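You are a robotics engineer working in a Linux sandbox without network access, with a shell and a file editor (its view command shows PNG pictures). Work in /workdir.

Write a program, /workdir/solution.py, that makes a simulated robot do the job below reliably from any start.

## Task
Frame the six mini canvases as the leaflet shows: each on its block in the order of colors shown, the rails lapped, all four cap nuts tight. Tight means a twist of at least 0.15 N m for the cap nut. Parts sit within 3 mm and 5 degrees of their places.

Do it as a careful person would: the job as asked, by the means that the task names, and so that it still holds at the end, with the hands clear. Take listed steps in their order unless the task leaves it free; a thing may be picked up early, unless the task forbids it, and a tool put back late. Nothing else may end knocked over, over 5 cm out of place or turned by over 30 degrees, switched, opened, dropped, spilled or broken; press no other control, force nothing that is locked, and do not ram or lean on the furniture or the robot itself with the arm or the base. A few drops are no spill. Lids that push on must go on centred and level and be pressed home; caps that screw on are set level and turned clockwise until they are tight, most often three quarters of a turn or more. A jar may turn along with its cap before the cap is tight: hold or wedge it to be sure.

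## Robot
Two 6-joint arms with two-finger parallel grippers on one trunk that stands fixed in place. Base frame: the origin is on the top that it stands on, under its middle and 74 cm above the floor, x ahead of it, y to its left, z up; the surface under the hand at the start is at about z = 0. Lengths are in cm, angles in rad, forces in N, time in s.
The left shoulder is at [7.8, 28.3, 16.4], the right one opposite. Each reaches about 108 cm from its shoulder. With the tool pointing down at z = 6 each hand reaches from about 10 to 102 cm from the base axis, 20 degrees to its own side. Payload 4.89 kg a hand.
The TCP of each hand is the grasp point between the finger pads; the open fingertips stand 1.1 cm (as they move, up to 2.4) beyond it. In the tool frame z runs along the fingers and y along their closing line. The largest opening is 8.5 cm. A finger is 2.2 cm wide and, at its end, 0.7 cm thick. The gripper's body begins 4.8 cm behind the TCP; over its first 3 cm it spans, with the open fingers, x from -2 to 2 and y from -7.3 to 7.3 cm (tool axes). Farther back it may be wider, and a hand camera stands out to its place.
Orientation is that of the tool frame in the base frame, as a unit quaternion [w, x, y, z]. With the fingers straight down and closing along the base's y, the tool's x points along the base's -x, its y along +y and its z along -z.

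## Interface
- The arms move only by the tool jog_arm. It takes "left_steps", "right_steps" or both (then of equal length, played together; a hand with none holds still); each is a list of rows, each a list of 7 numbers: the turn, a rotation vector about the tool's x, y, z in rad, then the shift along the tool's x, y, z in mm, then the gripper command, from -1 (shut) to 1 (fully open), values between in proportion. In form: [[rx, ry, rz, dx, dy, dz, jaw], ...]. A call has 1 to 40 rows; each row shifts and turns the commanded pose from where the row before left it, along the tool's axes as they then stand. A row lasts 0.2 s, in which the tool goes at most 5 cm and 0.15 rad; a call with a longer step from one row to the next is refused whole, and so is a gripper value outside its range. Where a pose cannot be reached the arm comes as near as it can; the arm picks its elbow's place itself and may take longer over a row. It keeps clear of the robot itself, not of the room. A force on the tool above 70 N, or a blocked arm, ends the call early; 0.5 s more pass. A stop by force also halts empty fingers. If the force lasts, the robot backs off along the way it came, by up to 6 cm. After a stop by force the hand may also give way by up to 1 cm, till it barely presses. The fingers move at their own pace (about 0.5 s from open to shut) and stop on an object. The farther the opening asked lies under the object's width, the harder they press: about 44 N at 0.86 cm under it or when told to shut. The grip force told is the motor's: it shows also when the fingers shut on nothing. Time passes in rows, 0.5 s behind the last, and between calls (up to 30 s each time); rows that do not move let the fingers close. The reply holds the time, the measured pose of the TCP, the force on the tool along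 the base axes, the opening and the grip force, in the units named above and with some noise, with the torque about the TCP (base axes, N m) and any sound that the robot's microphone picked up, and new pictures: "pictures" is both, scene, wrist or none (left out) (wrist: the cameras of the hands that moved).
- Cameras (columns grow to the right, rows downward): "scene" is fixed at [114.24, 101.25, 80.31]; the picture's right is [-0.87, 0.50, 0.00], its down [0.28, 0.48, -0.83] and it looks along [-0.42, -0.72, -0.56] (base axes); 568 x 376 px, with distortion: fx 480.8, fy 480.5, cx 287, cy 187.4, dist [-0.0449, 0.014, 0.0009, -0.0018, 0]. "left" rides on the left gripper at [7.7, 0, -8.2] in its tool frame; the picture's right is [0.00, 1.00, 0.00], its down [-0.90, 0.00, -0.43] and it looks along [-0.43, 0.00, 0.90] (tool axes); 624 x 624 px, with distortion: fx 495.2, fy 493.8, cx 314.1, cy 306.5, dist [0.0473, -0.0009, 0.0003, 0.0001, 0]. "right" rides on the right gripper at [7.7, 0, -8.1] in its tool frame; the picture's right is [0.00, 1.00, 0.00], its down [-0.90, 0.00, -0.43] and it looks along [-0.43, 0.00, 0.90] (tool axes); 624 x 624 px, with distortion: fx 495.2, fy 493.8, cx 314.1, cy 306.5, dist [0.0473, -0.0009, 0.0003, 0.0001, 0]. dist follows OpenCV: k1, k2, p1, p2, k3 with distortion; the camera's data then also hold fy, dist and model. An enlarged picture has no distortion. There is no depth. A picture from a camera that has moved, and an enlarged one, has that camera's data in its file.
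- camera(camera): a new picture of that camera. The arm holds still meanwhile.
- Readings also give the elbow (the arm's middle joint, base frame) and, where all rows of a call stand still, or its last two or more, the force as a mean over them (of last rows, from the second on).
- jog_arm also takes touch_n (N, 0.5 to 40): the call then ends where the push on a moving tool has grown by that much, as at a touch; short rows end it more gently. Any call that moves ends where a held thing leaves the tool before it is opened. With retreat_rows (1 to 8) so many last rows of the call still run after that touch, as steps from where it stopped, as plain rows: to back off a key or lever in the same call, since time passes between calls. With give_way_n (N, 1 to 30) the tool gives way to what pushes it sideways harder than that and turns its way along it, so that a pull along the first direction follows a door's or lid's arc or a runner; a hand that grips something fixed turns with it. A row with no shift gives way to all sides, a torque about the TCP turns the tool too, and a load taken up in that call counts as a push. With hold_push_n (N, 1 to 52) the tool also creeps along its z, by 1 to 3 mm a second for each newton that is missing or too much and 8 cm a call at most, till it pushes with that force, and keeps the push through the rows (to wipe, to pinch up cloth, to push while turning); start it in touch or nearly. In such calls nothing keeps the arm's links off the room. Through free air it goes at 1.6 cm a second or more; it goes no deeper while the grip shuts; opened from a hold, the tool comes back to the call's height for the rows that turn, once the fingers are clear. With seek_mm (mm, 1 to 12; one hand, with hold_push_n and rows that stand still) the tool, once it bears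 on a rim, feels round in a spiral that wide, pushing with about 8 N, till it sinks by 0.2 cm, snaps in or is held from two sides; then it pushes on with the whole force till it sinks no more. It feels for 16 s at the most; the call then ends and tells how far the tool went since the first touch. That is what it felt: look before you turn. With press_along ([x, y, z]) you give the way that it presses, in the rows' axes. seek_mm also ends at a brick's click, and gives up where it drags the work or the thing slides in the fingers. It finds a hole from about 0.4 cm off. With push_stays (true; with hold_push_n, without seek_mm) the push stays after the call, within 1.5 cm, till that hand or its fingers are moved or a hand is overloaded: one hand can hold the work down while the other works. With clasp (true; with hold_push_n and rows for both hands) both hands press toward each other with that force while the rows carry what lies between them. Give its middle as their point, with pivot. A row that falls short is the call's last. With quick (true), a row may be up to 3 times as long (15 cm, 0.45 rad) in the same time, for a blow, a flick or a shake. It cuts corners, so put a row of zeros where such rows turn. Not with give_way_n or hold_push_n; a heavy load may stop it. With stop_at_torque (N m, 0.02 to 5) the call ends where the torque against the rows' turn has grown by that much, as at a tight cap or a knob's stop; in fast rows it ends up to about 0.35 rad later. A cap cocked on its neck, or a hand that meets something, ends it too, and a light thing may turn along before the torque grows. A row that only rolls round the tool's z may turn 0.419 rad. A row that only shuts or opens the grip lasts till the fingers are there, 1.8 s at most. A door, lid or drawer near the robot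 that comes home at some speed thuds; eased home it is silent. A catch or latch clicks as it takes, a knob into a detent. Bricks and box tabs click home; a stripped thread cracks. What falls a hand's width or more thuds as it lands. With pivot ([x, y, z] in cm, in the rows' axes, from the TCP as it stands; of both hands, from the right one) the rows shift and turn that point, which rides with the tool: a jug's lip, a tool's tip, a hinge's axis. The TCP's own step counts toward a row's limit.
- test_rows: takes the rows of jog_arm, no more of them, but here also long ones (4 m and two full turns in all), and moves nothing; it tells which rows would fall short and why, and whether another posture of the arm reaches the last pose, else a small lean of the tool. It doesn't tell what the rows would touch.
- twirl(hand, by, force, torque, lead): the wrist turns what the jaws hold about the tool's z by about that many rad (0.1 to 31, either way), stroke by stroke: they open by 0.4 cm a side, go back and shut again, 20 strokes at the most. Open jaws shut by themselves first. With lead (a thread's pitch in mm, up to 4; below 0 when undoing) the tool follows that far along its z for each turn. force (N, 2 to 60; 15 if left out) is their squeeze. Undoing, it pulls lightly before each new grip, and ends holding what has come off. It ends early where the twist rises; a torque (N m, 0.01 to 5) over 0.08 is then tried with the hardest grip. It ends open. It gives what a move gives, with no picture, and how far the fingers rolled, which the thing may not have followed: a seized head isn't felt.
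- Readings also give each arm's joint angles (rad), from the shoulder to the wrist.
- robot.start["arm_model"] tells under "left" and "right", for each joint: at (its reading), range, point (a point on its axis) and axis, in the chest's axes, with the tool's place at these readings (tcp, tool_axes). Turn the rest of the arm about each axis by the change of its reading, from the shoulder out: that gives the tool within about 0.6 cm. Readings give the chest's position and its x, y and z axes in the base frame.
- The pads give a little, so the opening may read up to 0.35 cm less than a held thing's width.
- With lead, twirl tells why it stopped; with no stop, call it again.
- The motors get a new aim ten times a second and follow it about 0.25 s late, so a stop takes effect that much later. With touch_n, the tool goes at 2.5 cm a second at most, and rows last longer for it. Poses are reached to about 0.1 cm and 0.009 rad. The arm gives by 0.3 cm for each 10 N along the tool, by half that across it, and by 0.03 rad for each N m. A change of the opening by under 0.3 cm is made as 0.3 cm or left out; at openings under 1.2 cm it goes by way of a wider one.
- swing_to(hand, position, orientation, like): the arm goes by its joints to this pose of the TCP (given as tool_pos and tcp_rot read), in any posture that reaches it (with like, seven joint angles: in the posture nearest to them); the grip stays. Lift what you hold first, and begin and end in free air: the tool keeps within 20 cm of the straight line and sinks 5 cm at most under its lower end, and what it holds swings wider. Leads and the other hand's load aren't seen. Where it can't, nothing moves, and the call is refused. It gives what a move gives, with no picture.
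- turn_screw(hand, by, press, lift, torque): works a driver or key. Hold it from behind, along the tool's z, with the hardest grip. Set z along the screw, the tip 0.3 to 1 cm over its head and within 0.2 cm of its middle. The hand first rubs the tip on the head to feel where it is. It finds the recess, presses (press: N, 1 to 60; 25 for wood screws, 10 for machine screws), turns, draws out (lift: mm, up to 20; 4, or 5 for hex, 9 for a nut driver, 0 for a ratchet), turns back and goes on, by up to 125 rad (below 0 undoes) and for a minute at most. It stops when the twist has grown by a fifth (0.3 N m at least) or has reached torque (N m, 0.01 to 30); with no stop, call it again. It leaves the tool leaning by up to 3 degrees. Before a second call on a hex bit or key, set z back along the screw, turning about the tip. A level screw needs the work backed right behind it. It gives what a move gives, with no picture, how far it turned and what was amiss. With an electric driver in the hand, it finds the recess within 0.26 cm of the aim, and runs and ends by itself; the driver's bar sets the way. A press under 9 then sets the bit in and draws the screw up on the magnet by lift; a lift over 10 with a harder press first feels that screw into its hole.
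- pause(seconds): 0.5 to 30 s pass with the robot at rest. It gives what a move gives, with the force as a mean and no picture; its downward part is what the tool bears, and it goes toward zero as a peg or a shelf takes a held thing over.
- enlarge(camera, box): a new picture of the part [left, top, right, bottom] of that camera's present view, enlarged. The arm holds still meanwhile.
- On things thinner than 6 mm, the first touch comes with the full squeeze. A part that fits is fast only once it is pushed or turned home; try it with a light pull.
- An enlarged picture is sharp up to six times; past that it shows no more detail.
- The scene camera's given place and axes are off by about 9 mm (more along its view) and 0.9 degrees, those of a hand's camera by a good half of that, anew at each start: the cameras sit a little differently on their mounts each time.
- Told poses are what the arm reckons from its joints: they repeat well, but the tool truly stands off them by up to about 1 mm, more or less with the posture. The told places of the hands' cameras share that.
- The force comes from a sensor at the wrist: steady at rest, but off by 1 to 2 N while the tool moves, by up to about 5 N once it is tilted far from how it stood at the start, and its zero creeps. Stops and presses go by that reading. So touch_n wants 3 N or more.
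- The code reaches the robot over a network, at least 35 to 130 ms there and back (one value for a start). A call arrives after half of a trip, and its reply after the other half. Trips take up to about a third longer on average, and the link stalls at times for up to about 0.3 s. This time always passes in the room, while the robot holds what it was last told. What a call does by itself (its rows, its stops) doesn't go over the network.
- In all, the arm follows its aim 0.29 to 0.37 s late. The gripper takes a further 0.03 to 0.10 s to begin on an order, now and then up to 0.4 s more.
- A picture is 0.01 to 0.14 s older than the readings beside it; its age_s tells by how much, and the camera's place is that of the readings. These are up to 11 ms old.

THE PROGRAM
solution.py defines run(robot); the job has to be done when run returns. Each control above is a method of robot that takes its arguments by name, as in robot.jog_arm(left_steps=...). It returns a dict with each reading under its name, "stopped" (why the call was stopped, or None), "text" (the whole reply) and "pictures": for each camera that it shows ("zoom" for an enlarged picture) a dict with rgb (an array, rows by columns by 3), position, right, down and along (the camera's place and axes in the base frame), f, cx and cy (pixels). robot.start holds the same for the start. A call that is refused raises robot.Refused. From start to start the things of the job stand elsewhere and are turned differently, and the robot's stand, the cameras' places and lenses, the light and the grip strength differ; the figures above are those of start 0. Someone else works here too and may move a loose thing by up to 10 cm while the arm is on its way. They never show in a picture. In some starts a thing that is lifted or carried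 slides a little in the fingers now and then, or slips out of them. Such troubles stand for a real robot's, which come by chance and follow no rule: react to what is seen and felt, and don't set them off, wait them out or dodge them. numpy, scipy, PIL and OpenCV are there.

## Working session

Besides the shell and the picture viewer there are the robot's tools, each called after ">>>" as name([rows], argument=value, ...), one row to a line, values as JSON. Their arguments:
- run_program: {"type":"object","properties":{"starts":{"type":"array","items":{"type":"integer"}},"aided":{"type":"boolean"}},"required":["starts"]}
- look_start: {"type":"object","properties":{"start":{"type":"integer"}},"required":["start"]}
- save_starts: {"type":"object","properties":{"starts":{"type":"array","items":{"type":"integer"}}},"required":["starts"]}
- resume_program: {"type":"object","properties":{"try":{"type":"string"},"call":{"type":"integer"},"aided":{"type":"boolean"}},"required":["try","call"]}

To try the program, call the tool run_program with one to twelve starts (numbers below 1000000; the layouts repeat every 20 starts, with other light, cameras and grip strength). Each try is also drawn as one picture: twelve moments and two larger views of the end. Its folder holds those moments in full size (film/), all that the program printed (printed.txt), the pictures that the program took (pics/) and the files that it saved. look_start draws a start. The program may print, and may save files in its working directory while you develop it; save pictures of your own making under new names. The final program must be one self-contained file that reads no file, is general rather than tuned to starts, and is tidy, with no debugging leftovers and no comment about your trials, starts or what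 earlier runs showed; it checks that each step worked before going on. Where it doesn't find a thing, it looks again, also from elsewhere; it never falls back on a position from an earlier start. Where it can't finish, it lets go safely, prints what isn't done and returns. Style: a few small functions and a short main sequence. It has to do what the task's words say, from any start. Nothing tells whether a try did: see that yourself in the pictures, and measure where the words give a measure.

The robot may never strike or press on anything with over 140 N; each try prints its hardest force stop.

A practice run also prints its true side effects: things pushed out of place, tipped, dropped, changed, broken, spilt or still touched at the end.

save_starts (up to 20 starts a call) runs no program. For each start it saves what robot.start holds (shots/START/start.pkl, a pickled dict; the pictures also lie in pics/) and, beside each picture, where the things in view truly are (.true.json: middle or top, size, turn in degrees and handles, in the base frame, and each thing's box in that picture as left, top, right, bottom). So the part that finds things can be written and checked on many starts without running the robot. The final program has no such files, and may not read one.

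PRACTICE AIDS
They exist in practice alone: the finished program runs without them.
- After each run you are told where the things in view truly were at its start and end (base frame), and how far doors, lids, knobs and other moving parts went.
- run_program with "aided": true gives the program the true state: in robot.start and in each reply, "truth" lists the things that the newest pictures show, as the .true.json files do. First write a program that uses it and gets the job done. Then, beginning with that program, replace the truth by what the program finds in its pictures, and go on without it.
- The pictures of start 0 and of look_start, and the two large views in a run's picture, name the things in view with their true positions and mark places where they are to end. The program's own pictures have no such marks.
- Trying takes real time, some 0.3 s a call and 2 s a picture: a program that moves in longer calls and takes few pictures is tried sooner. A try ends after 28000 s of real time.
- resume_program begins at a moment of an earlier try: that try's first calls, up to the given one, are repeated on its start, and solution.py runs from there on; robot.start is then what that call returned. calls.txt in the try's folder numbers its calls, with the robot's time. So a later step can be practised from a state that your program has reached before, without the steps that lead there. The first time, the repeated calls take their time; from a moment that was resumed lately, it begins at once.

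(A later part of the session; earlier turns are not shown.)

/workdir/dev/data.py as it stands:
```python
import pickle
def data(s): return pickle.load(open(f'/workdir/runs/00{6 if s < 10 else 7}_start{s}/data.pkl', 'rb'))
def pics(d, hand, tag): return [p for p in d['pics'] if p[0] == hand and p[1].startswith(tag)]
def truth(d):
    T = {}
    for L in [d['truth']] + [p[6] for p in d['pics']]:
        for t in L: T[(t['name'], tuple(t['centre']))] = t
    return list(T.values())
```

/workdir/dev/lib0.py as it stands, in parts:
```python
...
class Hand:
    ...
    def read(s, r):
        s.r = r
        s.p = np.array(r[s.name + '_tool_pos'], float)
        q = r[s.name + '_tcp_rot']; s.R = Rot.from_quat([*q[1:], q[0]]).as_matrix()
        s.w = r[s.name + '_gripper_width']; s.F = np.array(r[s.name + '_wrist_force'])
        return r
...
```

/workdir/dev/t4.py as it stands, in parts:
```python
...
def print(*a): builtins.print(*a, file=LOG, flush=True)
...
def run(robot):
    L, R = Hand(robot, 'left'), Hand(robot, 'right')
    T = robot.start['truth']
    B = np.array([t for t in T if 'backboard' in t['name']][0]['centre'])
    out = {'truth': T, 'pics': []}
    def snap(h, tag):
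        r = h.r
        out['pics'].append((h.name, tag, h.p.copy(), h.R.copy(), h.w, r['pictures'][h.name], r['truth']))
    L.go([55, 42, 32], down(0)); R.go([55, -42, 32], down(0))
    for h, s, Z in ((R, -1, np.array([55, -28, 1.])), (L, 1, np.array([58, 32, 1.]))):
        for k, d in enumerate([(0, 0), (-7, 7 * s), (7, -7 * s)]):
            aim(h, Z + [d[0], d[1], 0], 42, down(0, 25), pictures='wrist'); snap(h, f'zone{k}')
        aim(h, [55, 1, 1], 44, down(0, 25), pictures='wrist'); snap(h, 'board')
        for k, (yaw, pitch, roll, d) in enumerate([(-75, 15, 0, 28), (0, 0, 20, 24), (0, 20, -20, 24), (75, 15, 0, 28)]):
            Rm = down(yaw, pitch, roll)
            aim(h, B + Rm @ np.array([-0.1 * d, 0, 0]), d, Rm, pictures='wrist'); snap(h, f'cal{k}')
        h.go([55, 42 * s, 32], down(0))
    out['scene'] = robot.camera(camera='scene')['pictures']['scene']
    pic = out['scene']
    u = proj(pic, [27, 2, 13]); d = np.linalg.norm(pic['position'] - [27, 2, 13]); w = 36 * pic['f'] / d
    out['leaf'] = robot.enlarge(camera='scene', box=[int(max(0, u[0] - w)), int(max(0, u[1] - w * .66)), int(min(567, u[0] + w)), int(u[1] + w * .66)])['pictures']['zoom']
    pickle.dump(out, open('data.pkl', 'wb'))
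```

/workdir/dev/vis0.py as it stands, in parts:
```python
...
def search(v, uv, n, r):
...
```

View /workdir/dev/v.png

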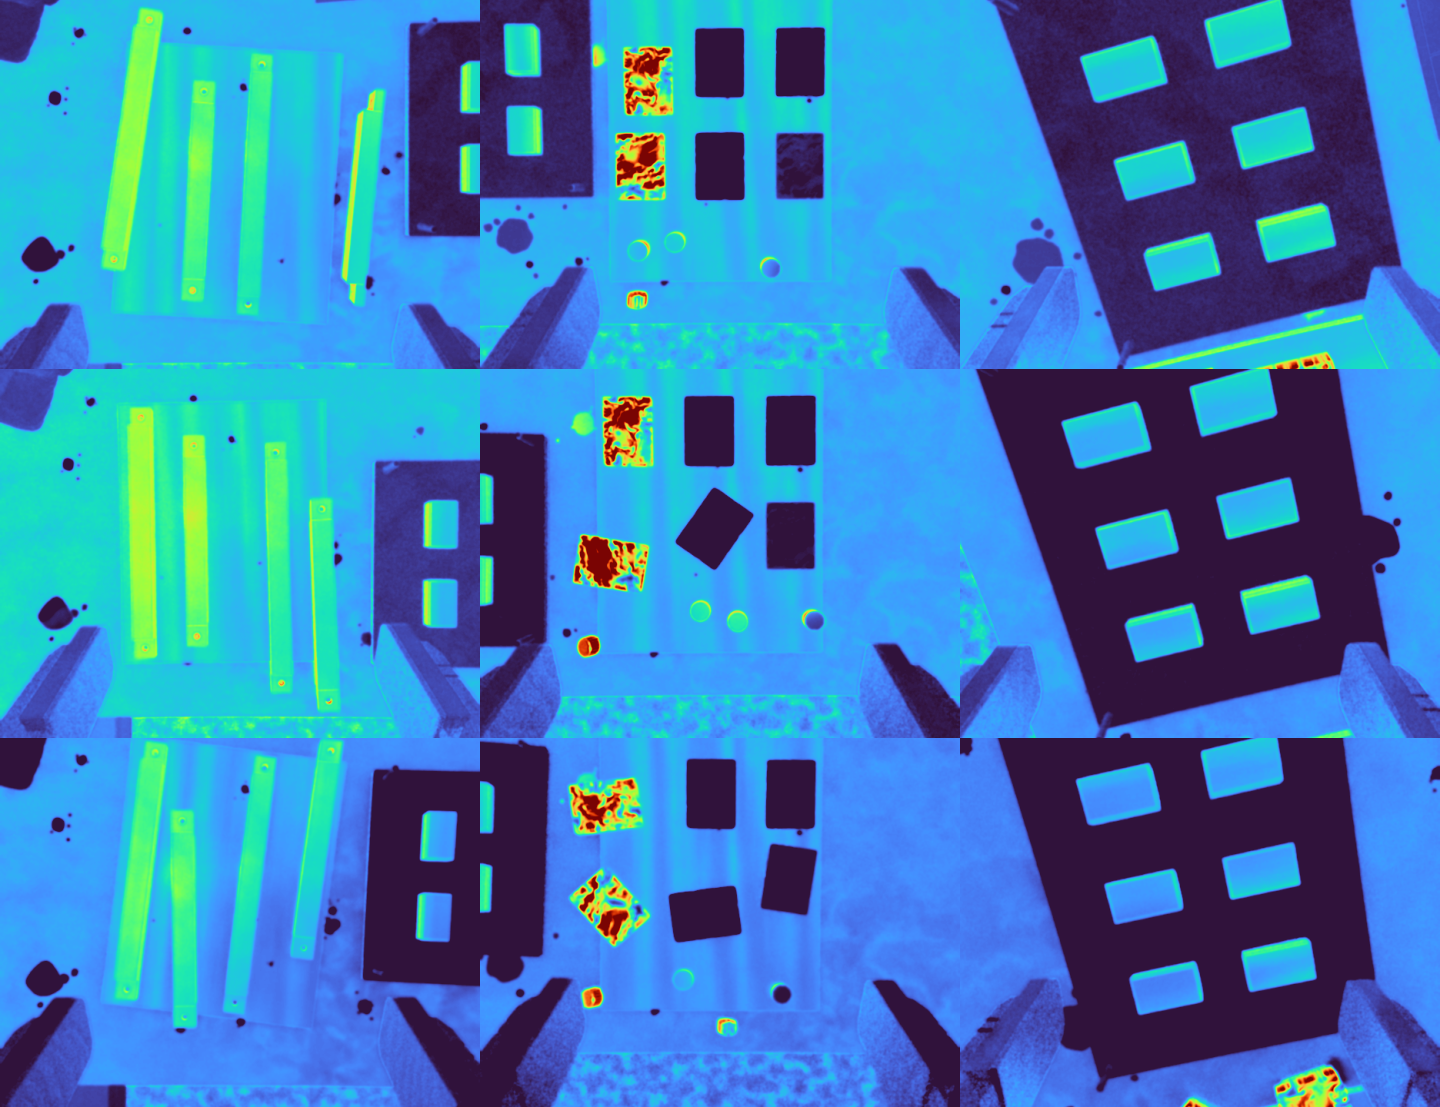

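```bash
cd /workdir; mkdir -p src; cat > src/a_geometry.py <<'EOF'
"""Assemble the floater frame: six canvases, four lapped rails and four cap nuts.

Lengths are in cm, angles in rad. A pose is a 4 x 4 matrix in the base frame.
"""
from dataclasses import dataclass
from itertools import product

import cv2
import numpy as np
from scipy import ndimage
from scipy.optimize import least_squares, linear_sum_assignment
from scipy.spatial.transform import Rotation

PI = np.pi
inv = np.linalg.inv


# ---------------------------------------------------------------- geometry

def shift(x=0.0, y=0.0, z=0.0):
    T = np.eye(4)
    T[:3, 3] = x, y, z
    return T


def turn(x=0.0, y=0.0, z=0.0):
    T = np.eye(4)
    T[:3, :3] = Rotation.from_rotvec([x, y, z]).as_matrix()
    return T


def flat(x, y, z, yaw=0.0):
    return shift(x, y, z) @ turn(z=yaw)


def carry(T, points):
    return np.asarray(points, float) @ T[:3, :3].T + T[:3, 3]


def rotvec(T):
    return Rotation.from_matrix(T[:3, :3]).as_rotvec()


def heading(T):
    return np.arctan2(T[1, 0], T[0, 0])


def lean(T):
    """The angle between a pose's z axis and the vertical."""
    return np.arccos(np.clip(T[2, 2], -1, 1))


def gap(A, B):
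    return np.linalg.norm(A[:3, 3] - B[:3, 3])


def nudged(T, step, axes=np.eye(3)):
    """T shifted by step[:3] and turned about its origin by step[3:], both along these axes."""
    out = turn(*axes @ step[3:]) @ T
    out[:3, 3] = T[:3, 3] + axes @ step[:3]
    return out


def rectangle(length, width, z, x=0.0, y=0.0):
    return np.array([[-1, -1, 0], [1, -1, 0], [1, 1, 0], [-1, 1, 0]]) * [length / 2, width / 2, 0] + [x, y, z]


def circle(radius, z, x=0.0, y=0.0, corners=20):
    angle = np.arange(corners) * 2 * PI / corners
    return np.c_[x + radius * np.cos(angle), y + radius * np.sin(angle), np.full(corners, z)]


def distance_to_boxes(points, boxes):
    """Signed distance of each point to the nearest of the boxes, given as (pose, half sizes)."""
    poses, halves = np.array([b[0] for b in boxes]), np.array([b[1] for b in boxes])
    out = np.abs((points[None] - poses[:, None, :3, 3]) @ poses[:, :3, :3]) - halves[:, None]
    return (np.linalg.norm(np.maximum(out, 0), axis=2) + np.minimum(out.max(2), 0)).min(0)


def hidden(points, eye, boxes):
    """Whether one of the boxes lies between each point and the eye."""
    out = np.zeros(len(points), bool)
    for pose, half in boxes:
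        back = inv(pose)
        start = carry(back, points)
        way = carry(back, eye) - start + 1e-9
        a, b = (-np.array(half) - start) / way, (half - start) / way
        out |= np.maximum(np.minimum(a, b).max(1), 0) < np.minimum(np.maximum(a, b).min(1), 1)
    return out


# ---------------------------------------------------------------- the kit's shapes

def edges_of(*rings):
    """Edges (start, end, the two faces' normals) of the solid that these stacked polygons span."""
    rings = np.array(rings, float)
    ahead = np.roll(rings, -1, 1)
    sides = np.cross(ahead[:-1] - rings[:-1], rings[1:] - rings[:-1])
    cap = np.cross(rings[0], ahead[0]).sum(0) * np.ones_like(rings[:1])
    faces = np.concatenate([-cap, sides, cap])
    faces /= np.linalg.norm(faces, axis=2, keepdims=True)
    around = np.stack([rings, ahead, faces[:-1], faces[1:]], 2)
    along = np.stack([rings[:-1], rings[1:], faces[1:-1], np.roll(faces[1:-1], 1, 1)], 2)
    return np.concatenate([around.reshape(-1, 4, 3), along.reshape(-1, 4, 3)])


def marking(ring, facing):
    """The edges of a hole or a line drawn on a face that looks up (1) or down (-1)."""
    normal = np.tile([0.0, 0.0, facing], (len(ring), 1))
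    return np.stack([ring, np.roll(ring, -1, 0), normal, normal], 1)


class Shape:
    """Points along a solid's edges, for finding it in pictures, and boxes that fill it."""

    def __init__(self, edges, boxes, size):
        edges = np.concatenate(edges)
        lengths = np.linalg.norm(edges[:, 1] - edges[:, 0], axis=1)
        counts = np.maximum(1, np.round(5 * np.sqrt(lengths) - 1)).astype(int)
        share = np.concatenate([(np.arange(n) + 0.5) / n for n in counts])[:, None]
        start, end, self.face_a, self.face_b = np.repeat(edges, counts, 0).transpose(1, 0, 2)
        self.points = start + share * (end - start)
        self.tangents = (end - start) / np.repeat(lengths, counts)[:, None]
        bend = (self.face_a * self.face_b).sum(1)
        self.crease = (bend < 0.85) | (bend > 0.9999)
        self.boxes = [(shift(*middle), np.array(sides) / 2) for middle, sides in boxes]
        self.size = np.array(size)

    def boxes_at(self, pose, grown=0.0):
        return [(pose @ T, half + grown) for T, half in self.boxes]


PLATE_TOP, BLOCK_TOP, STUD_TOP, TRAY_TOP = 1.4, 2.85, 4.3, 0.9
CANVAS_SEAT = 2.57
STUD_X, STUD_Y = 12.6, 10.2
BLOCKS = [(x, y) for y in (4.2, -4.2) for x in (-7.0, 0.0, 7.0)]
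STUDS = list(product((-STUD_X, STUD_X), (-STUD_Y, STUD_Y)))
RAIL_WIDTH, RAIL_HEIGHT, HOLE_RADIUS = 2.2, 2.0, 0.38


def backboard_shape():
    edges = [edges_of(rectangle(27.4, 22.6, 0), rectangle(27.4, 22.6, PLATE_TOP))]
    boxes = [((0, 0, PLATE_TOP / 2), (27.4, 22.6, PLATE_TOP))]
    for x, y in BLOCKS:
        edges.append(edges_of(rectangle(2.85, 4.85, PLATE_TOP, x, y), rectangle(2.85, 4.85, 2.57, x, y),
                              rectangle(2.46, 4.46, BLOCK_TOP, x, y)))
        boxes.append(((x, y, 2.0), (2.7, 4.7, 1.4)))
    for x, y in STUDS:
        edges.append(edges_of(*(circle(r, z, x, y, 12) for r, z in ((0.3, PLATE_TOP), (0.3, 4.1), (0.2, STUD_TOP)))))
        boxes.append(((x, y, STUD_TOP / 2), (0.45, 0.45, STUD_TOP)))
    return Shape(edges, boxes, (27.4, 22.6, STUD_TOP))


def canvas_shape():
    """Its long side lies along x."""
    edges = [edges_of(rectangle(7, 5, -0.6), rectangle(7, 5, 0.6)), marking(rectangle(5, 3, -0.6), -1),
             marking(rectangle(6, 4, -0.6), -1)]
    return Shape(edges, [((0, 0, 0), (7, 5, 1.2))], (7, 5, 1.2))


def rail_shape(hole_x, lap_side):
    """A rail along x whose laps are its lower (-1) or upper (1) half."""
    end, step, h = hole_x + RAIL_WIDTH / 2, hole_x - RAIL_WIDTH / 2, lap_side * RAIL_HEIGHT / 2
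    outline = np.array([(-end, h), (end, h), (end, 0), (step, 0), (step, -h), (-step, -h), (-step, 0), (-end, 0)])
    rings = [np.insert(outline[::lap_side], 1, y, axis=1) for y in (-RAIL_WIDTH / 2, RAIL_WIDTH / 2)]
    edges = [edges_of(*rings)]
    for x in (-hole_x, hole_x):
        edges += [marking(circle(HOLE_RADIUS, z, x), facing) for z, facing in ((h, lap_side), (0, -lap_side))]
    boxes = [((0, 0, 0), (2 * step, RAIL_WIDTH, RAIL_HEIGHT)), ((0, 0, h / 2), (2 * end, RAIL_WIDTH, abs(h)))]
    return Shape(edges, boxes, (2 * end, RAIL_WIDTH, RAIL_HEIGHT))


def nut_shape():
    """Its thread opens downward."""
    rings = [circle(r, z) for r, z in ((0.92, -0.7), (1.0, -0.6), (1.0, 0.6), (0.92, 0.7))]
    return Shape([edges_of(*rings), marking(circle(0.35, -0.7), -1)], [((0, 0, 0), (1.8, 1.8, 1.4))], (2.06, 2.06, 1.4))


BACKBOARD, CANVAS, NUT = backboard_shape(), canvas_shape(), nut_shape()
LONG_RAIL, SHORT_RAIL = rail_shape(STUD_X, -1), rail_shape(STUD_Y, 1)

# The leaflet's frame lies in the middle of its sheet, with x to the reader's right and y up the page.
LEAFLET_WIDTH, LEAFLET_HEIGHT, LEAFLET_SLOPE = 42.0, 30.6, np.radians(60)
LEAFLET = Shape([marking(rectangle(LEAFLET_WIDTH, LEAFLET_HEIGHT, 0), 1)],
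                [((0, 0, -0.2), (LEAFLET_WIDTH, LEAFLET_HEIGHT, 0.3))], (LEAFLET_WIDTH, LEAFLET_HEIGHT, 0.3))


@dataclass(eq=False)
class Thing:
    name: str
    shape: Shape
    pose: np.ndarray
    score: float = 0.0

    def boxes(self, grown=0.0):
        return self.shape.boxes_at(self.pose, grown)


def boxes_of(things, grown=0.0):
    return [box for thing in things for box in thing.boxes(grown)]


# ---------------------------------------------------------------- the gripper's shape

CAMERA_IN_TOOL = shift(7.7, 0, -8.2) @ turn(y=-0.446) @ turn(z=PI / 2)
FULL_OPENING = 8.5


def tip_reach(opening):
    """How far the fingertips stand beyond the TCP; the fingers swing on 5.75 cm links."""
    return np.sqrt(5.75 ** 2 - (opening / 2 - 0.55) ** 2) - 3.3


def finger_boxes(opening):
    tip, boxes = tip_reach(opening), []
    for side in (-1, 1):
        for thick, wide, start, end in ((0.75, 2.2, 0, 4), (1.25, 2.0, 0.7, 4), (1.9, 2.7, 3, 6), (3.6, 4, 4.2, 9)):
            boxes.append((shift(0, side * (opening + thick) / 2, tip - (start + end) / 2),
                          np.array([wide, thick, end - start]) / 2))
    return boxes
EOF
cat > src/b_vision.py <<'EOF'


# ---------------------------------------------------------------- pictures

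class Camera:
    """What is learnt about a camera: how it sits off its told place, and its colour cast."""

    def __init__(self):
        self.offset = np.eye(4)
        self.cast = np.zeros(2)


class View:
    """A picture, with the pose of the camera and the fingers that stand in it."""

    def __init__(self, picture, camera, tool=None, opening=FULL_OPENING):
        self.camera, self.tool = camera, tool
        self.image = cv2.GaussianBlur(picture["rgb"].astype(np.float32), (0, 0), 0.7)
        self.told = shift(*picture["position"])
        self.told[:3, :3] = Rotation.from_matrix(np.c_[picture["right"], picture["down"], picture["along"]]).as_matrix()
        self.focal = np.array([picture["f"], picture.get("fy", picture["f"])])
        self.centre = np.array([picture["cx"], picture["cy"]])
        self.dist = picture.get("dist", np.zeros(5))
        self.fingers = [] if tool is None else [(tool @ T, half + 0.1) for T, half in finger_boxes(opening)]

    @property
    def pose(self):
        return self.told @ self.camera.offset

    def project(self, points, pose=None):
        local = carry(inv(self.pose if pose is None else pose), points)
        depth = np.maximum(local[..., 2], 0.1)
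        x, y = local[..., 0] / depth, local[..., 1] / depth
        k1, k2, p1, p2, k3 = self.dist
        r2 = np.minimum(x * x + y * y, 2)
        radial = 1 + r2 * (k1 + r2 * (k2 + r2 * k3))
        return np.stack([x * radial + 2 * p1 * x * y + p2 * (r2 + 2 * x * x),
                         y * radial + 2 * p2 * x * y + p1 * (r2 + 2 * y * y)], -1) * self.focal + self.centre

    def shows(self, points, boxes=()):
        pixels = self.project(points)
        inside = ((pixels > 4) & (pixels < np.array(self.image.shape[1::-1]) - 5)).all(1)
        inside[inside] = ~hidden(points[inside], self.pose[:3, 3], [*self.fingers, *boxes])
        return inside

    def sample(self, pixels):
        pixels = pixels.astype(np.float32)
        return cv2.remap(self.image, pixels[..., 0], pixels[..., 1], cv2.INTER_LINEAR, borderMode=cv2.BORDER_REPLICATE)

    def colours(self, points):
        """Warmth (yellow against blue), redness (red against green) and lightness at rows of points."""
        r, g, b = np.moveaxis(np.log(self.sample(self.project(points)) + 10), -1, 0)
        return np.stack([(r + g) / 2 - b - self.camera.cast[0], r - g - self.camera.cast[1], (r + g + b) / 3], -1)


# ---------------------------------------------------------------- fitting a shape to the edges in pictures

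PROFILE_STEP = 0.5


def visible_edges(view, shape, pose, boxes):
    """The edge points that the view shows (shape's frame), their normals in the picture, and which are outline."""
    sight = carry(inv(pose), view.pose[:3, 3]) - shape.points
    front_a, front_b = (sight * shape.face_a).sum(1) > 0, (sight * shape.face_b).sum(1) > 0
    outline = front_a != front_b
    keep = outline | (front_a & shape.crease)
    keep[keep] = view.shows(carry(pose, shape.points[keep]), [*shape.boxes_at(pose, -0.08), *boxes])
    points = shape.points[keep]
    pixels = view.project(carry(pose, points))
    along = view.project(carry(pose, points + 0.01 * shape.tangents[keep])) - pixels
    normals = along[:, ::-1] * [1, -1] / (np.linalg.norm(along, axis=1, keepdims=True) + 1e-9)
    outward = view.project(carry(pose, points + 0.01 * (shape.face_a + shape.face_b)[keep])) - pixels
    return points, normals * np.where((normals * outward).sum(1, keepdims=True) < 0, -1, 1), outline[keep]


def edge_evidence(view, pixels, normals, outline, reach):
    """How much the picture looks like an edge (0 to 1) at each step along each normal."""
    steps = np.arange(-reach - 8, reach + 8.1, PROFILE_STEP)
    lines = pixels[:, None] + normals[:, None] * steps[:, None]
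    across = normals[:, None, ::-1] * [1, -1]
    profile = sum(view.sample(lines + k * across) for k in (-1.3, 0, 1.3)) / 3
    level = ndimage.uniform_filter1d(profile, 13, axis=1) + 20
    slope = np.linalg.norm(np.gradient(profile, PROFILE_STEP, axis=1) / level, axis=2)
    peak = ndimage.maximum_filter1d(slope, 7, axis=1) + 1e-6
    beyond = np.roll(ndimage.uniform_filter1d(slope, 7, axis=1), -10, axis=1) * outline[:, None]
    evidence = (slope / peak) ** 2 * peak ** 2 / (peak ** 2 + 0.04 ** 2 + 2 * beyond ** 2)
    return (evidence * np.where(outline, 1.0, 0.6)[:, None])[:, 16:-16]


def edge_problem(shape, pose, views, boxes, spread, axes):
    """For all visible edge points: how each moves along its normal with the pose, and the evidence there."""
    found = []
    for view in views:
        points, normals, outline = visible_edges(view, shape, pose, boxes)
        if len(points):
            pixels = view.project(carry(pose, points))
            moves = [view.project(carry(nudged(pose, 1e-3 * unit, axes), points)) - pixels for unit in np.eye(6)]
            found.append((view, pixels, normals, outline, (np.array(moves) * normals).sum(2).T * 1e3))
    if not found:
        return np.zeros((0, 6)), np.zeros((0, 1)), np.zeros(0)
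    motion = np.concatenate([f[4] for f in found])
    reach = int(np.clip(2.2 * np.percentile(np.linalg.norm(motion * spread, axis=1), 90) + 3, 4, 70))
    evidence = np.concatenate([edge_evidence(*f[:4], reach) for f in found])
    return motion, evidence, np.where(np.concatenate([f[3] for f in found]), 1.0, 0.6)


def search_step(motion, evidence, spread, rng):
    """The change of pose that gathers most evidence, by ever narrower random search."""
    rows, middle = np.arange(len(motion)), evidence.shape[1] // 2
    mean, scale = np.zeros(6), np.diag(spread)
    for _ in range(6):
        trials = mean + rng.standard_normal((400, 6)) @ scale.T
        blur = 0.25 * np.median(np.linalg.norm(motion @ scale, axis=1)) / PROFILE_STEP
        soft = ndimage.gaussian_filter1d(evidence, max(blur, 1.0), axis=1)
        columns = np.clip(np.round(trials @ motion.T / PROFILE_STEP).astype(int) + middle, 0, 2 * middle)
        best = trials[np.argsort(-soft[rows, columns].sum(1))[:30]]
        mean = best[:10].mean(0)
        scale = np.linalg.cholesky(np.cov(best.T) + np.diag(0.03 * spread + 1e-6) ** 2)
    return mean


def polish_step(motion, evidence, spread):
    """The change of pose that lays each edge point on the nearest edge in the picture."""
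    steps = (np.arange(evidence.shape[1]) - evidence.shape[1] // 2) * PROFILE_STEP
    change = np.zeros(6)
    for window in np.geomspace(1.5, 0.7, 12):
        pull = evidence * np.exp(-0.5 * ((steps - (motion @ change)[:, None]) / window) ** 2)
        weight = pull.sum(1) + 1e-9
        target = pull @ steps / weight
        change = np.linalg.solve(motion.T * weight @ motion + np.diag(5 / (spread + 1e-6) ** 2),
                                 motion.T @ (weight * target))
    return change


def fit(thing, views, spread, others=(), axes=np.eye(3), rounds=(1, 0.35)):
    """The thing moved to where the views show it, searching about `spread` (x, y, z and three turns) far.

    Its score is the share of its edges that the pictures confirm.
    """
    spread, pose, boxes = np.array(spread, float), thing.pose, boxes_of(others, 0.05)
    rng = np.random.default_rng(0)
    for share in (*rounds, 0, 0):
        motion, evidence, worth = edge_problem(thing.shape, pose, views, boxes, spread * share, axes)
        if len(motion) < 20:
            return Thing(thing.name, thing.shape, pose)
        step = search_step(motion, evidence, spread * share, rng) if share else polish_step(motion, evidence, spread)
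        pose = nudged(pose, step, axes)
    middle = evidence.shape[1] // 2
    return Thing(thing.name, thing.shape, pose, evidence[:, middle - 2:middle + 3].max(1).sum() / worth.sum())


def best(things):
    return max(things, key=lambda thing: thing.score, default=None)


def calibrate(camera, views, board):
    """Learn the camera's offset and colour cast from views of the bare backboard; gives the board and the misfit."""
    sightings = []
    for view in views:
        seen = fit(board, [view], (0.7, 0.7, 0.5, 0.01, 0.01, 0.03), rounds=(1, 0.4, 0.15))
        if seen.score > 0.5:
            points, normals, _ = visible_edges(view, BACKBOARD, seen.pose, [])
            sightings.append((view, points, normals, view.project(carry(seen.pose, points))))
    if len(sightings) < max(4, len(views) - 1):
        return board, np.inf

    def misfit(x):
        pose, offset = nudged(board.pose, x[:6]), nudged(np.eye(4), x[6:])
        edges = [((view.project(carry(pose, points), view.told @ offset) - pixels) * normals).sum(1)
                 / np.sqrt(len(points)) / 0.12 for view, points, normals, pixels in sightings]
        return np.concatenate([*edges, [pose[2, 3] / 0.06], pose[2, :2] / 0.002, x[6:9] / 0.5, x[9:] / 0.015])

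    result = least_squares(misfit, np.zeros(12), x_scale=[1, 1, 1, 0.03, 0.03, 0.03] * 2)
    pose, camera.offset = nudged(board.pose, result.x[:6]), nudged(np.eye(4), result.x[6:])
    bare = carry(pose, [[(x, y, PLATE_TOP) for x in (-3.5, 3.5) for y in np.linspace(-8, 8, 17)]])
    camera.cast = camera.cast + np.median([view.colours(bare)[0, :, :2] for view in views], axis=(0, 1))
    return Thing("backboard", BACKBOARD, flat(*pose[:2, 3], 0, heading(pose)), 1.0), 0.12 * np.sqrt(2 * result.cost / len(sightings))


# ---------------------------------------------------------------- finding things on the table

class Overhead:
    """The views merged into a map of colours, as seen from above at one height."""
    CELL, CORNER, CELLS = 0.25, np.array([24.0, -60.0]), (248, 496)

    def __init__(self, views, height):
        grid = np.dstack([np.indices(self.CELLS).transpose(1, 2, 0) * self.CELL + self.CORNER, np.full(self.CELLS, height)])
        self.grid, total, count = grid, np.zeros(grid.shape, np.float32), np.zeros(self.CELLS, np.float32)
        for view in views:
            shown = view.shows(grid.reshape(-1, 3)).reshape(self.CELLS)
            total += view.colours(grid) * shown[..., None]
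            count += shown
        self.known = count > 0
        self.colours = total / np.maximum(count, 1)[..., None]
        self.colours[~self.known] = np.median(self.colours[self.known], axis=0)

    def smooth(self, image, width):
        return cv2.GaussianBlur(image, (0, 0), width / self.CELL)

    def match(self, likeness, patches, yaw_step, apart, count, least):
        """The best places (x, y, yaw) for a pattern of patches (x, y, length, width, weight) on the map."""
        radius = int(max(np.hypot(abs(x) + a / 2, abs(y) + b / 2) for x, y, a, b, _ in patches) / self.CELL) + 1
        cells = np.dstack([*np.indices((2 * radius + 1,) * 2) - radius, np.zeros((2 * radius + 1,) * 2)]) * self.CELL
        yaws, scores = np.arange(0, PI, yaw_step), []
        for yaw in yaws:
            local, kernel = carry(turn(z=-yaw), cells)[..., :2], 0
            for x, y, a, b, weight in patches:
                cover = np.clip((np.array([a, b]) / 2 - np.abs(local - [x, y])) / self.CELL + 0.5, 0, 1).prod(2)
                kernel = kernel + weight * cover / cover.sum()
            scores.append(cv2.filter2D(likeness.astype(np.float32), -1, kernel) * self.known)
        top, which, places = np.max(scores, 0), np.argmax(scores, 0), []
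        while len(places) < count and top.max() > least:
            cell = np.unravel_index(top.argmax(), top.shape)
            x, y, yaw = *self.grid[cell][:2], yaws[which[cell]]
            places.append((x, y, yaw, top.max()))
            top[(np.abs(carry(inv(flat(x, y, 0, yaw)), self.grid)[..., :2]) < apart).all(2)] = 0
        return places


def surround(length, width, band, weight):
    """Patches that frame a rectangle."""
    return [(s * (length + band) / 2, 0, band, width, weight / 4) for s in (-1, 1)] + \
           [(0, s * (width + band) / 2, length, band, weight / 4) for s in (-1, 1)]


def spot_backboard(views):
    """Rough poses of the backboard, by the dark grid that stays bare between the blocks or canvases."""
    top = Overhead(views, 2.2)
    warmth, redness, light = top.colours.transpose(2, 0, 1)
    table = np.median(top.colours[top.known], axis=0)
    dark = np.clip((table[2] + 0.2 - light) / 0.4, 0, 1) * np.clip(1.5 - np.hypot(warmth, redness) / 0.3, 0, 1)
    patches = [(x, 0, 1.6, 17, 0.2) for x in (-10.5, -3.5, 3.5, 10.5)] + [(0, 0, 22, 1.0, 0.2)]
    patches += [(x, y, 2.6, 4.6, -1 / 6) for x, y in BLOCKS]
    return [flat(x, y, 0, yaw) for x, y, yaw, _ in top.match(dark, patches, 0.05, (3, 3), 3, 0.2)]
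EOF
cat > dev/common.py <<'EOF'
import sys, glob, time, os
sys.path.insert(0, '/workdir/dev')
from data import *; from mont import mont
exec(compile(''.join(open(f).read() for f in sorted(glob.glob('/workdir/src/[a-y]_*.py'))), 'sol', 'exec'))
np.set_printoptions(precision=3, suppress=True, linewidth=170)
def mkview(p, cam):
    T = shift(*p[2]); T[:3, :3] = p[3]
    return View(p[5], cam, T, p[4])
def draw(view, things, scale=1.0, fingers=False, others=()):
    im = cv2.resize(np.clip(view.image, 0, 255).astype(np.uint8)[..., ::-1], None, fx=scale, fy=scale, interpolation=cv2.INTER_CUBIC)
    for t in things:
        pts, n, o = visible_edges(view, t.shape, t.pose, boxes_of(others))
        for u, k in zip((view.project(carry(t.pose, pts)) + .5) * scale - .5, o):
            cv2.circle(im, tuple(np.round(u * 16).astype(int).tolist()), 12, (0, 255, 0) if k else (255, 0, 255), -1, cv2.LINE_AA, 4)
        u = view.project(t.pose[:3, 3]) * scale
        if np.abs(u).max() < 3000: cv2.putText(im, f'{t.name} {t.score:.2f}', tuple(u.astype(int).tolist()), 0, .4, (255, 255, 255), 1)
    if fingers:
        for T, h in view.fingers:
            P = carry(T, np.array(list(product((-1, 1), repeat=3))) * (h - .1))
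            cv2.polylines(im, [cv2.convexHull((view.project(P) * scale).astype(np.int32))], True, (0, 200, 255), 1)
    return im
EOF
cat > dev/t_cal.py <<'EOF'
from common import *
out = {}
for s in map(int, sys.argv[1:]) if sys.argv[1:] else range(20):
    d = data(s); B = [t for t in d['truth'] if 'backb' in t['name']][0]
    for h in ('right', 'left'):
        t0 = time.time(); cam = Camera()
        v0 = [mkview(p, cam) for p in pics(d, h, 'board')]
        c = spot_backboard(v0)
        b = best(fit(Thing('backboard', BACKBOARD, T), v0, (.7, .7, .3, .005, .005, .04)) for T in c[:1])
        t1 = time.time()
        b2, mis = calibrate(cam, v0 + [mkview(p, cam) for p in pics(d, h, 'cal')], b)
        out[s, h] = (cam.offset, cam.cast, b2.pose)
        print(s, h, len(c), f'{b.score:.2f} mis {mis:.2f}', b2.pose[:2, 3] - B['centre'][:2], f"{(np.degrees(heading(b2.pose)) - B['yaw'] + 90) % 180 - 90:.2f}", cam.offset[:3, 3], rotvec(cam.offset), cam.cast, f'{t1-t0:.1f} {time.time()-t1:.1f}')
if not sys.argv[1:]: pickle.dump(out, open('/workdir/dev/cal.pkl', 'wb'))
EOF
cd dev; OMP_NUM_THREADS=1 python3 t_cal.py
```

```text
0 right 3 0.90 mis 0.20 [0.068 0.015] 0.27 [ 0.256 -0.277  0.099] [-0.003 -0.01  -0.002] [-0.027 -0.02 ] 0.8 0.5
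0 left 3 0.88 mis 0.31 [0.134 0.003] 0.60 [ 0.315  0.11  -0.78 ] [-0.006  0.008 -0.005] [-0.036 -0.018] 0.7 0.5
1 right 3 0.91 mis 0.24 [-0.101 -0.015] 0.37 [-0.346  0.016  0.584] [ 0.001 -0.004 -0.003] [0.048 0.029] 0.7 0.5
1 left 3 0.92 mis 0.55 [-0.013 -0.004] 1.09 [-0.129  0.218  0.681] [ 0.004  0.004 -0.012] [0.032 0.007] 0.7 0.5
2 right 3 0.88 mis 0.30 [ 0.083 -0.082] 0.08 [-0.06  -0.08   0.724] [ 0.002 -0.     0.001] [ 0.004 -0.002] 0.7 0.5
2 left 3 0.87 mis 0.37 [ 0.043 -0.09 ] 0.92 [0.224 0.267 0.194] [-0.002 -0.005 -0.008] [0.001 0.013] 0.7 0.5
3 right 3 0.89 mis 0.23 [0.054 0.013] 0.30 [-0.095 -0.871  1.016] [ 0.     0.009 -0.   ] [0.02  0.007] 0.7 0.5
3 left 3 0.91 mis 0.27 [0.012 0.023] 0.36 [-0.489 -0.089  0.284] [-0.003 -0.01   0.001] [0.027 0.025] 0.7 0.4
4 right 3 0.87 mis 0.58 [ 0.052 -0.118] 0.90 [ 0.031  0.103 -0.217] [-0.001  0.004 -0.011] [0.017 0.019] 0.7 0.4
4 left 3 0.90 mis 0.39 [ 0.057 -0.067] 0.42 [ 0.429  0.087 -0.037] [ 0.002  0.004 -0.01 ] [0.058 0.063] 0.7 0.5
5 right 3 0.88 mis 0.25 [0.076 0.011] -0.41 [-0.347  0.397  1.245] [-0.009 -0.01   0.001] [0.003 0.006] 0.7 0.4
5 left 3 0.89 mis 0.38 [0.032 0.058] -0.01 [ 0.285 -0.31  -0.08 ] [ 0.003  0.004 -0.012] [-0.003  0.001] 0.7 0.4
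6 right 3 0.88 mis 0.22 [ 0.115 -0.023] -0.23 [ 0.795  0.589 -0.376] [ 0.007  0.001 -0.003] [0.09 0.08] 0.7 0.5
6 left 3 0.87 mis 0.36 [0.133 0.044] -0.46 [0.033 0.026 0.782] [-0.001 -0.006 -0.001] [0.043 0.026] 0.7 0.5
7 right 3 0.88 mis 0.17 [-0.023 -0.147] -0.08 [-0.049  0.047 -0.089] [ 0.005  0.008 -0.003] [-0.085 -0.021] 0.7 0.5
7 left 3 0.89 mis 0.29 [-0.008 -0.102] 0.11 [-0.124  0.774 -0.145] [ 0.003 -0.004 -0.002] [-0.06   0.001] 0.7 0.5
8 right 3 0.90 mis 0.24 [-0.06  -0.085] 0.25 [ 0.038  0.124 -0.656] [ 0.003 -0.006  0.009] [0.066 0.044] 0.7 0.5
8 left 3 0.90 mis 0.33 [-0.    -0.012] 0.55 [ 0.391 -0.167  0.829] [-0.003 -0.001 -0.004] [-0.016 -0.03 ] 0.7 0.5
9 right 3 0.88 mis 0.13 [0.015 0.066] 0.34 [ 0.406 -0.232  0.289] [-0.004 -0.01   0.   ] [-0.027 -0.024] 0.7 0.5
9 left 3 0.89 mis 0.18 [-0.02   0.005] 0.34 [-0.375 -0.06   0.101] [-0.01   0.003  0.004] [0.021 0.017] 0.7 0.5
10 right 3 0.87 mis 0.42 [-0.161 -0.   ] -0.64 [ 0.518 -0.046  0.794] [-0.007 -0.003  0.003] [0.    0.008] 0.7 0.5
10 left 3 0.90 mis 0.29 [-0.11  -0.077] -0.29 [-0.401  0.061 -0.025] [-0.009 -0.001  0.009] [-0.002  0.007] 0.7 0.5
11 right 3 0.88 mis 0.29 [ 0.069 -0.033] -0.03 [-0.246 -0.19   0.275] [ 0.003 -0.002  0.01 ] [-0.036 -0.024] 0.8 0.5
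11 left 3 0.86 mis 0.39 [0.095 0.048] 0.94 [ 0.391 -0.192  0.547] [-0.004 -0.004 -0.02 ] [0.007 0.014] 0.7 0.5
12 right 3 0.89 mis 0.13 [ 0.011 -0.086] -0.36 [ 0.102 -0.062  0.112] [ 0.002 -0.004 -0.   ] [0.007 0.001] 0.8 0.5
12 left 3 0.89 mis 0.29 [-0.028 -0.022] -0.16 [-0.489  0.079 -0.213] [ 0.005 -0.001 -0.011] [-0.015 -0.009] 0.7 0.6
13 right 3 0.86 mis 0.49 [0.062 0.126] -0.08 [ 0.164 -0.006 -0.764] [-0.003 -0.009 -0.   ] [-0.083 -0.07 ] 0.7 0.5
13 left 3 0.90 mis 0.61 [0.033 0.032] 0.65 [ 0.139 -0.401  0.233] [ 0.007 -0.005 -0.008] [0.02 0.02] 0.7 0.5
14 right 3 0.91 mis 0.16 [ 0.02  -0.102] 0.09 [-0.008 -0.089  0.067] [-0.005 -0.008  0.01 ] [0.014 0.026] 0.7 0.5
14 left 3 0.91 mis 0.30 [ 0.006 -0.031] 0.03 [-0.019  0.489  0.471] [ 0.001 -0.004 -0.   ] [-0.01   0.009] 0.7 0.5
15 right 3 0.89 mis 0.29 [0.022 0.017] 0.63 [ 0.361 -0.544  1.147] [ 0.    -0.003 -0.008] [-0.031 -0.026] 0.7 0.5
15 left 3 0.89 mis 0.39 [0.022 0.054] 0.81 [-0.609  0.342 -0.835] [-0.004  0.012 -0.014] [-0.053 -0.028] 0.7 0.5
16 right 3 0.88 mis 0.23 [0.097 0.036] 0.03 [ 0.561 -0.359  0.182] [ 0.005 -0.005 -0.001] [0.056 0.059] 0.7 0.5
16 left 3 0.89 mis 0.30 [0.042 0.052] -0.14 [ 0.254 -0.258 -0.011] [ 0.008 -0.002  0.004] [0.016 0.018] 0.7 0.5
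17 right 3 0.88 mis 0.17 [0.02  0.117] -0.51 [0.25  0.225 0.428] [ 0.001 -0.001  0.003] [-0.077 -0.028] 0.7 0.5
17 left 3 0.88 mis 0.40 [-0.092  0.075] -0.61 [-0.158  0.792 -0.203] [-0.006  0.01  -0.004] [-0.087 -0.071] 0.7 0.5
18 right 3 0.86 mis 0.26 [-0.056  0.031] -0.16 [-0.091 -0.133  0.172] [ 0.008 -0.002 -0.001] [0.001 0.019] 0.7 0.5
18 left 3 0.87 mis 0.31 [-0.034 -0.01 ] 0.38 [-0.02  -0.028  0.732] [ 0.002  0.007 -0.012] [-0.041 -0.008] 0.7 0.5
19 right 3 0.90 mis 0.33 [-0.218 -0.063] -0.19 [-0.226 -0.037 -0.809] [-0.007 -0.007 -0.006] [-0.052 -0.011] 0.8 0.5
19 left 3 0.89 mis 0.51 [-0.082 -0.11 ] -0.46 [-0.189  0.1    1.072] [-0.004  0.001  0.006] [0.013 0.036] 0.7 0.5
```

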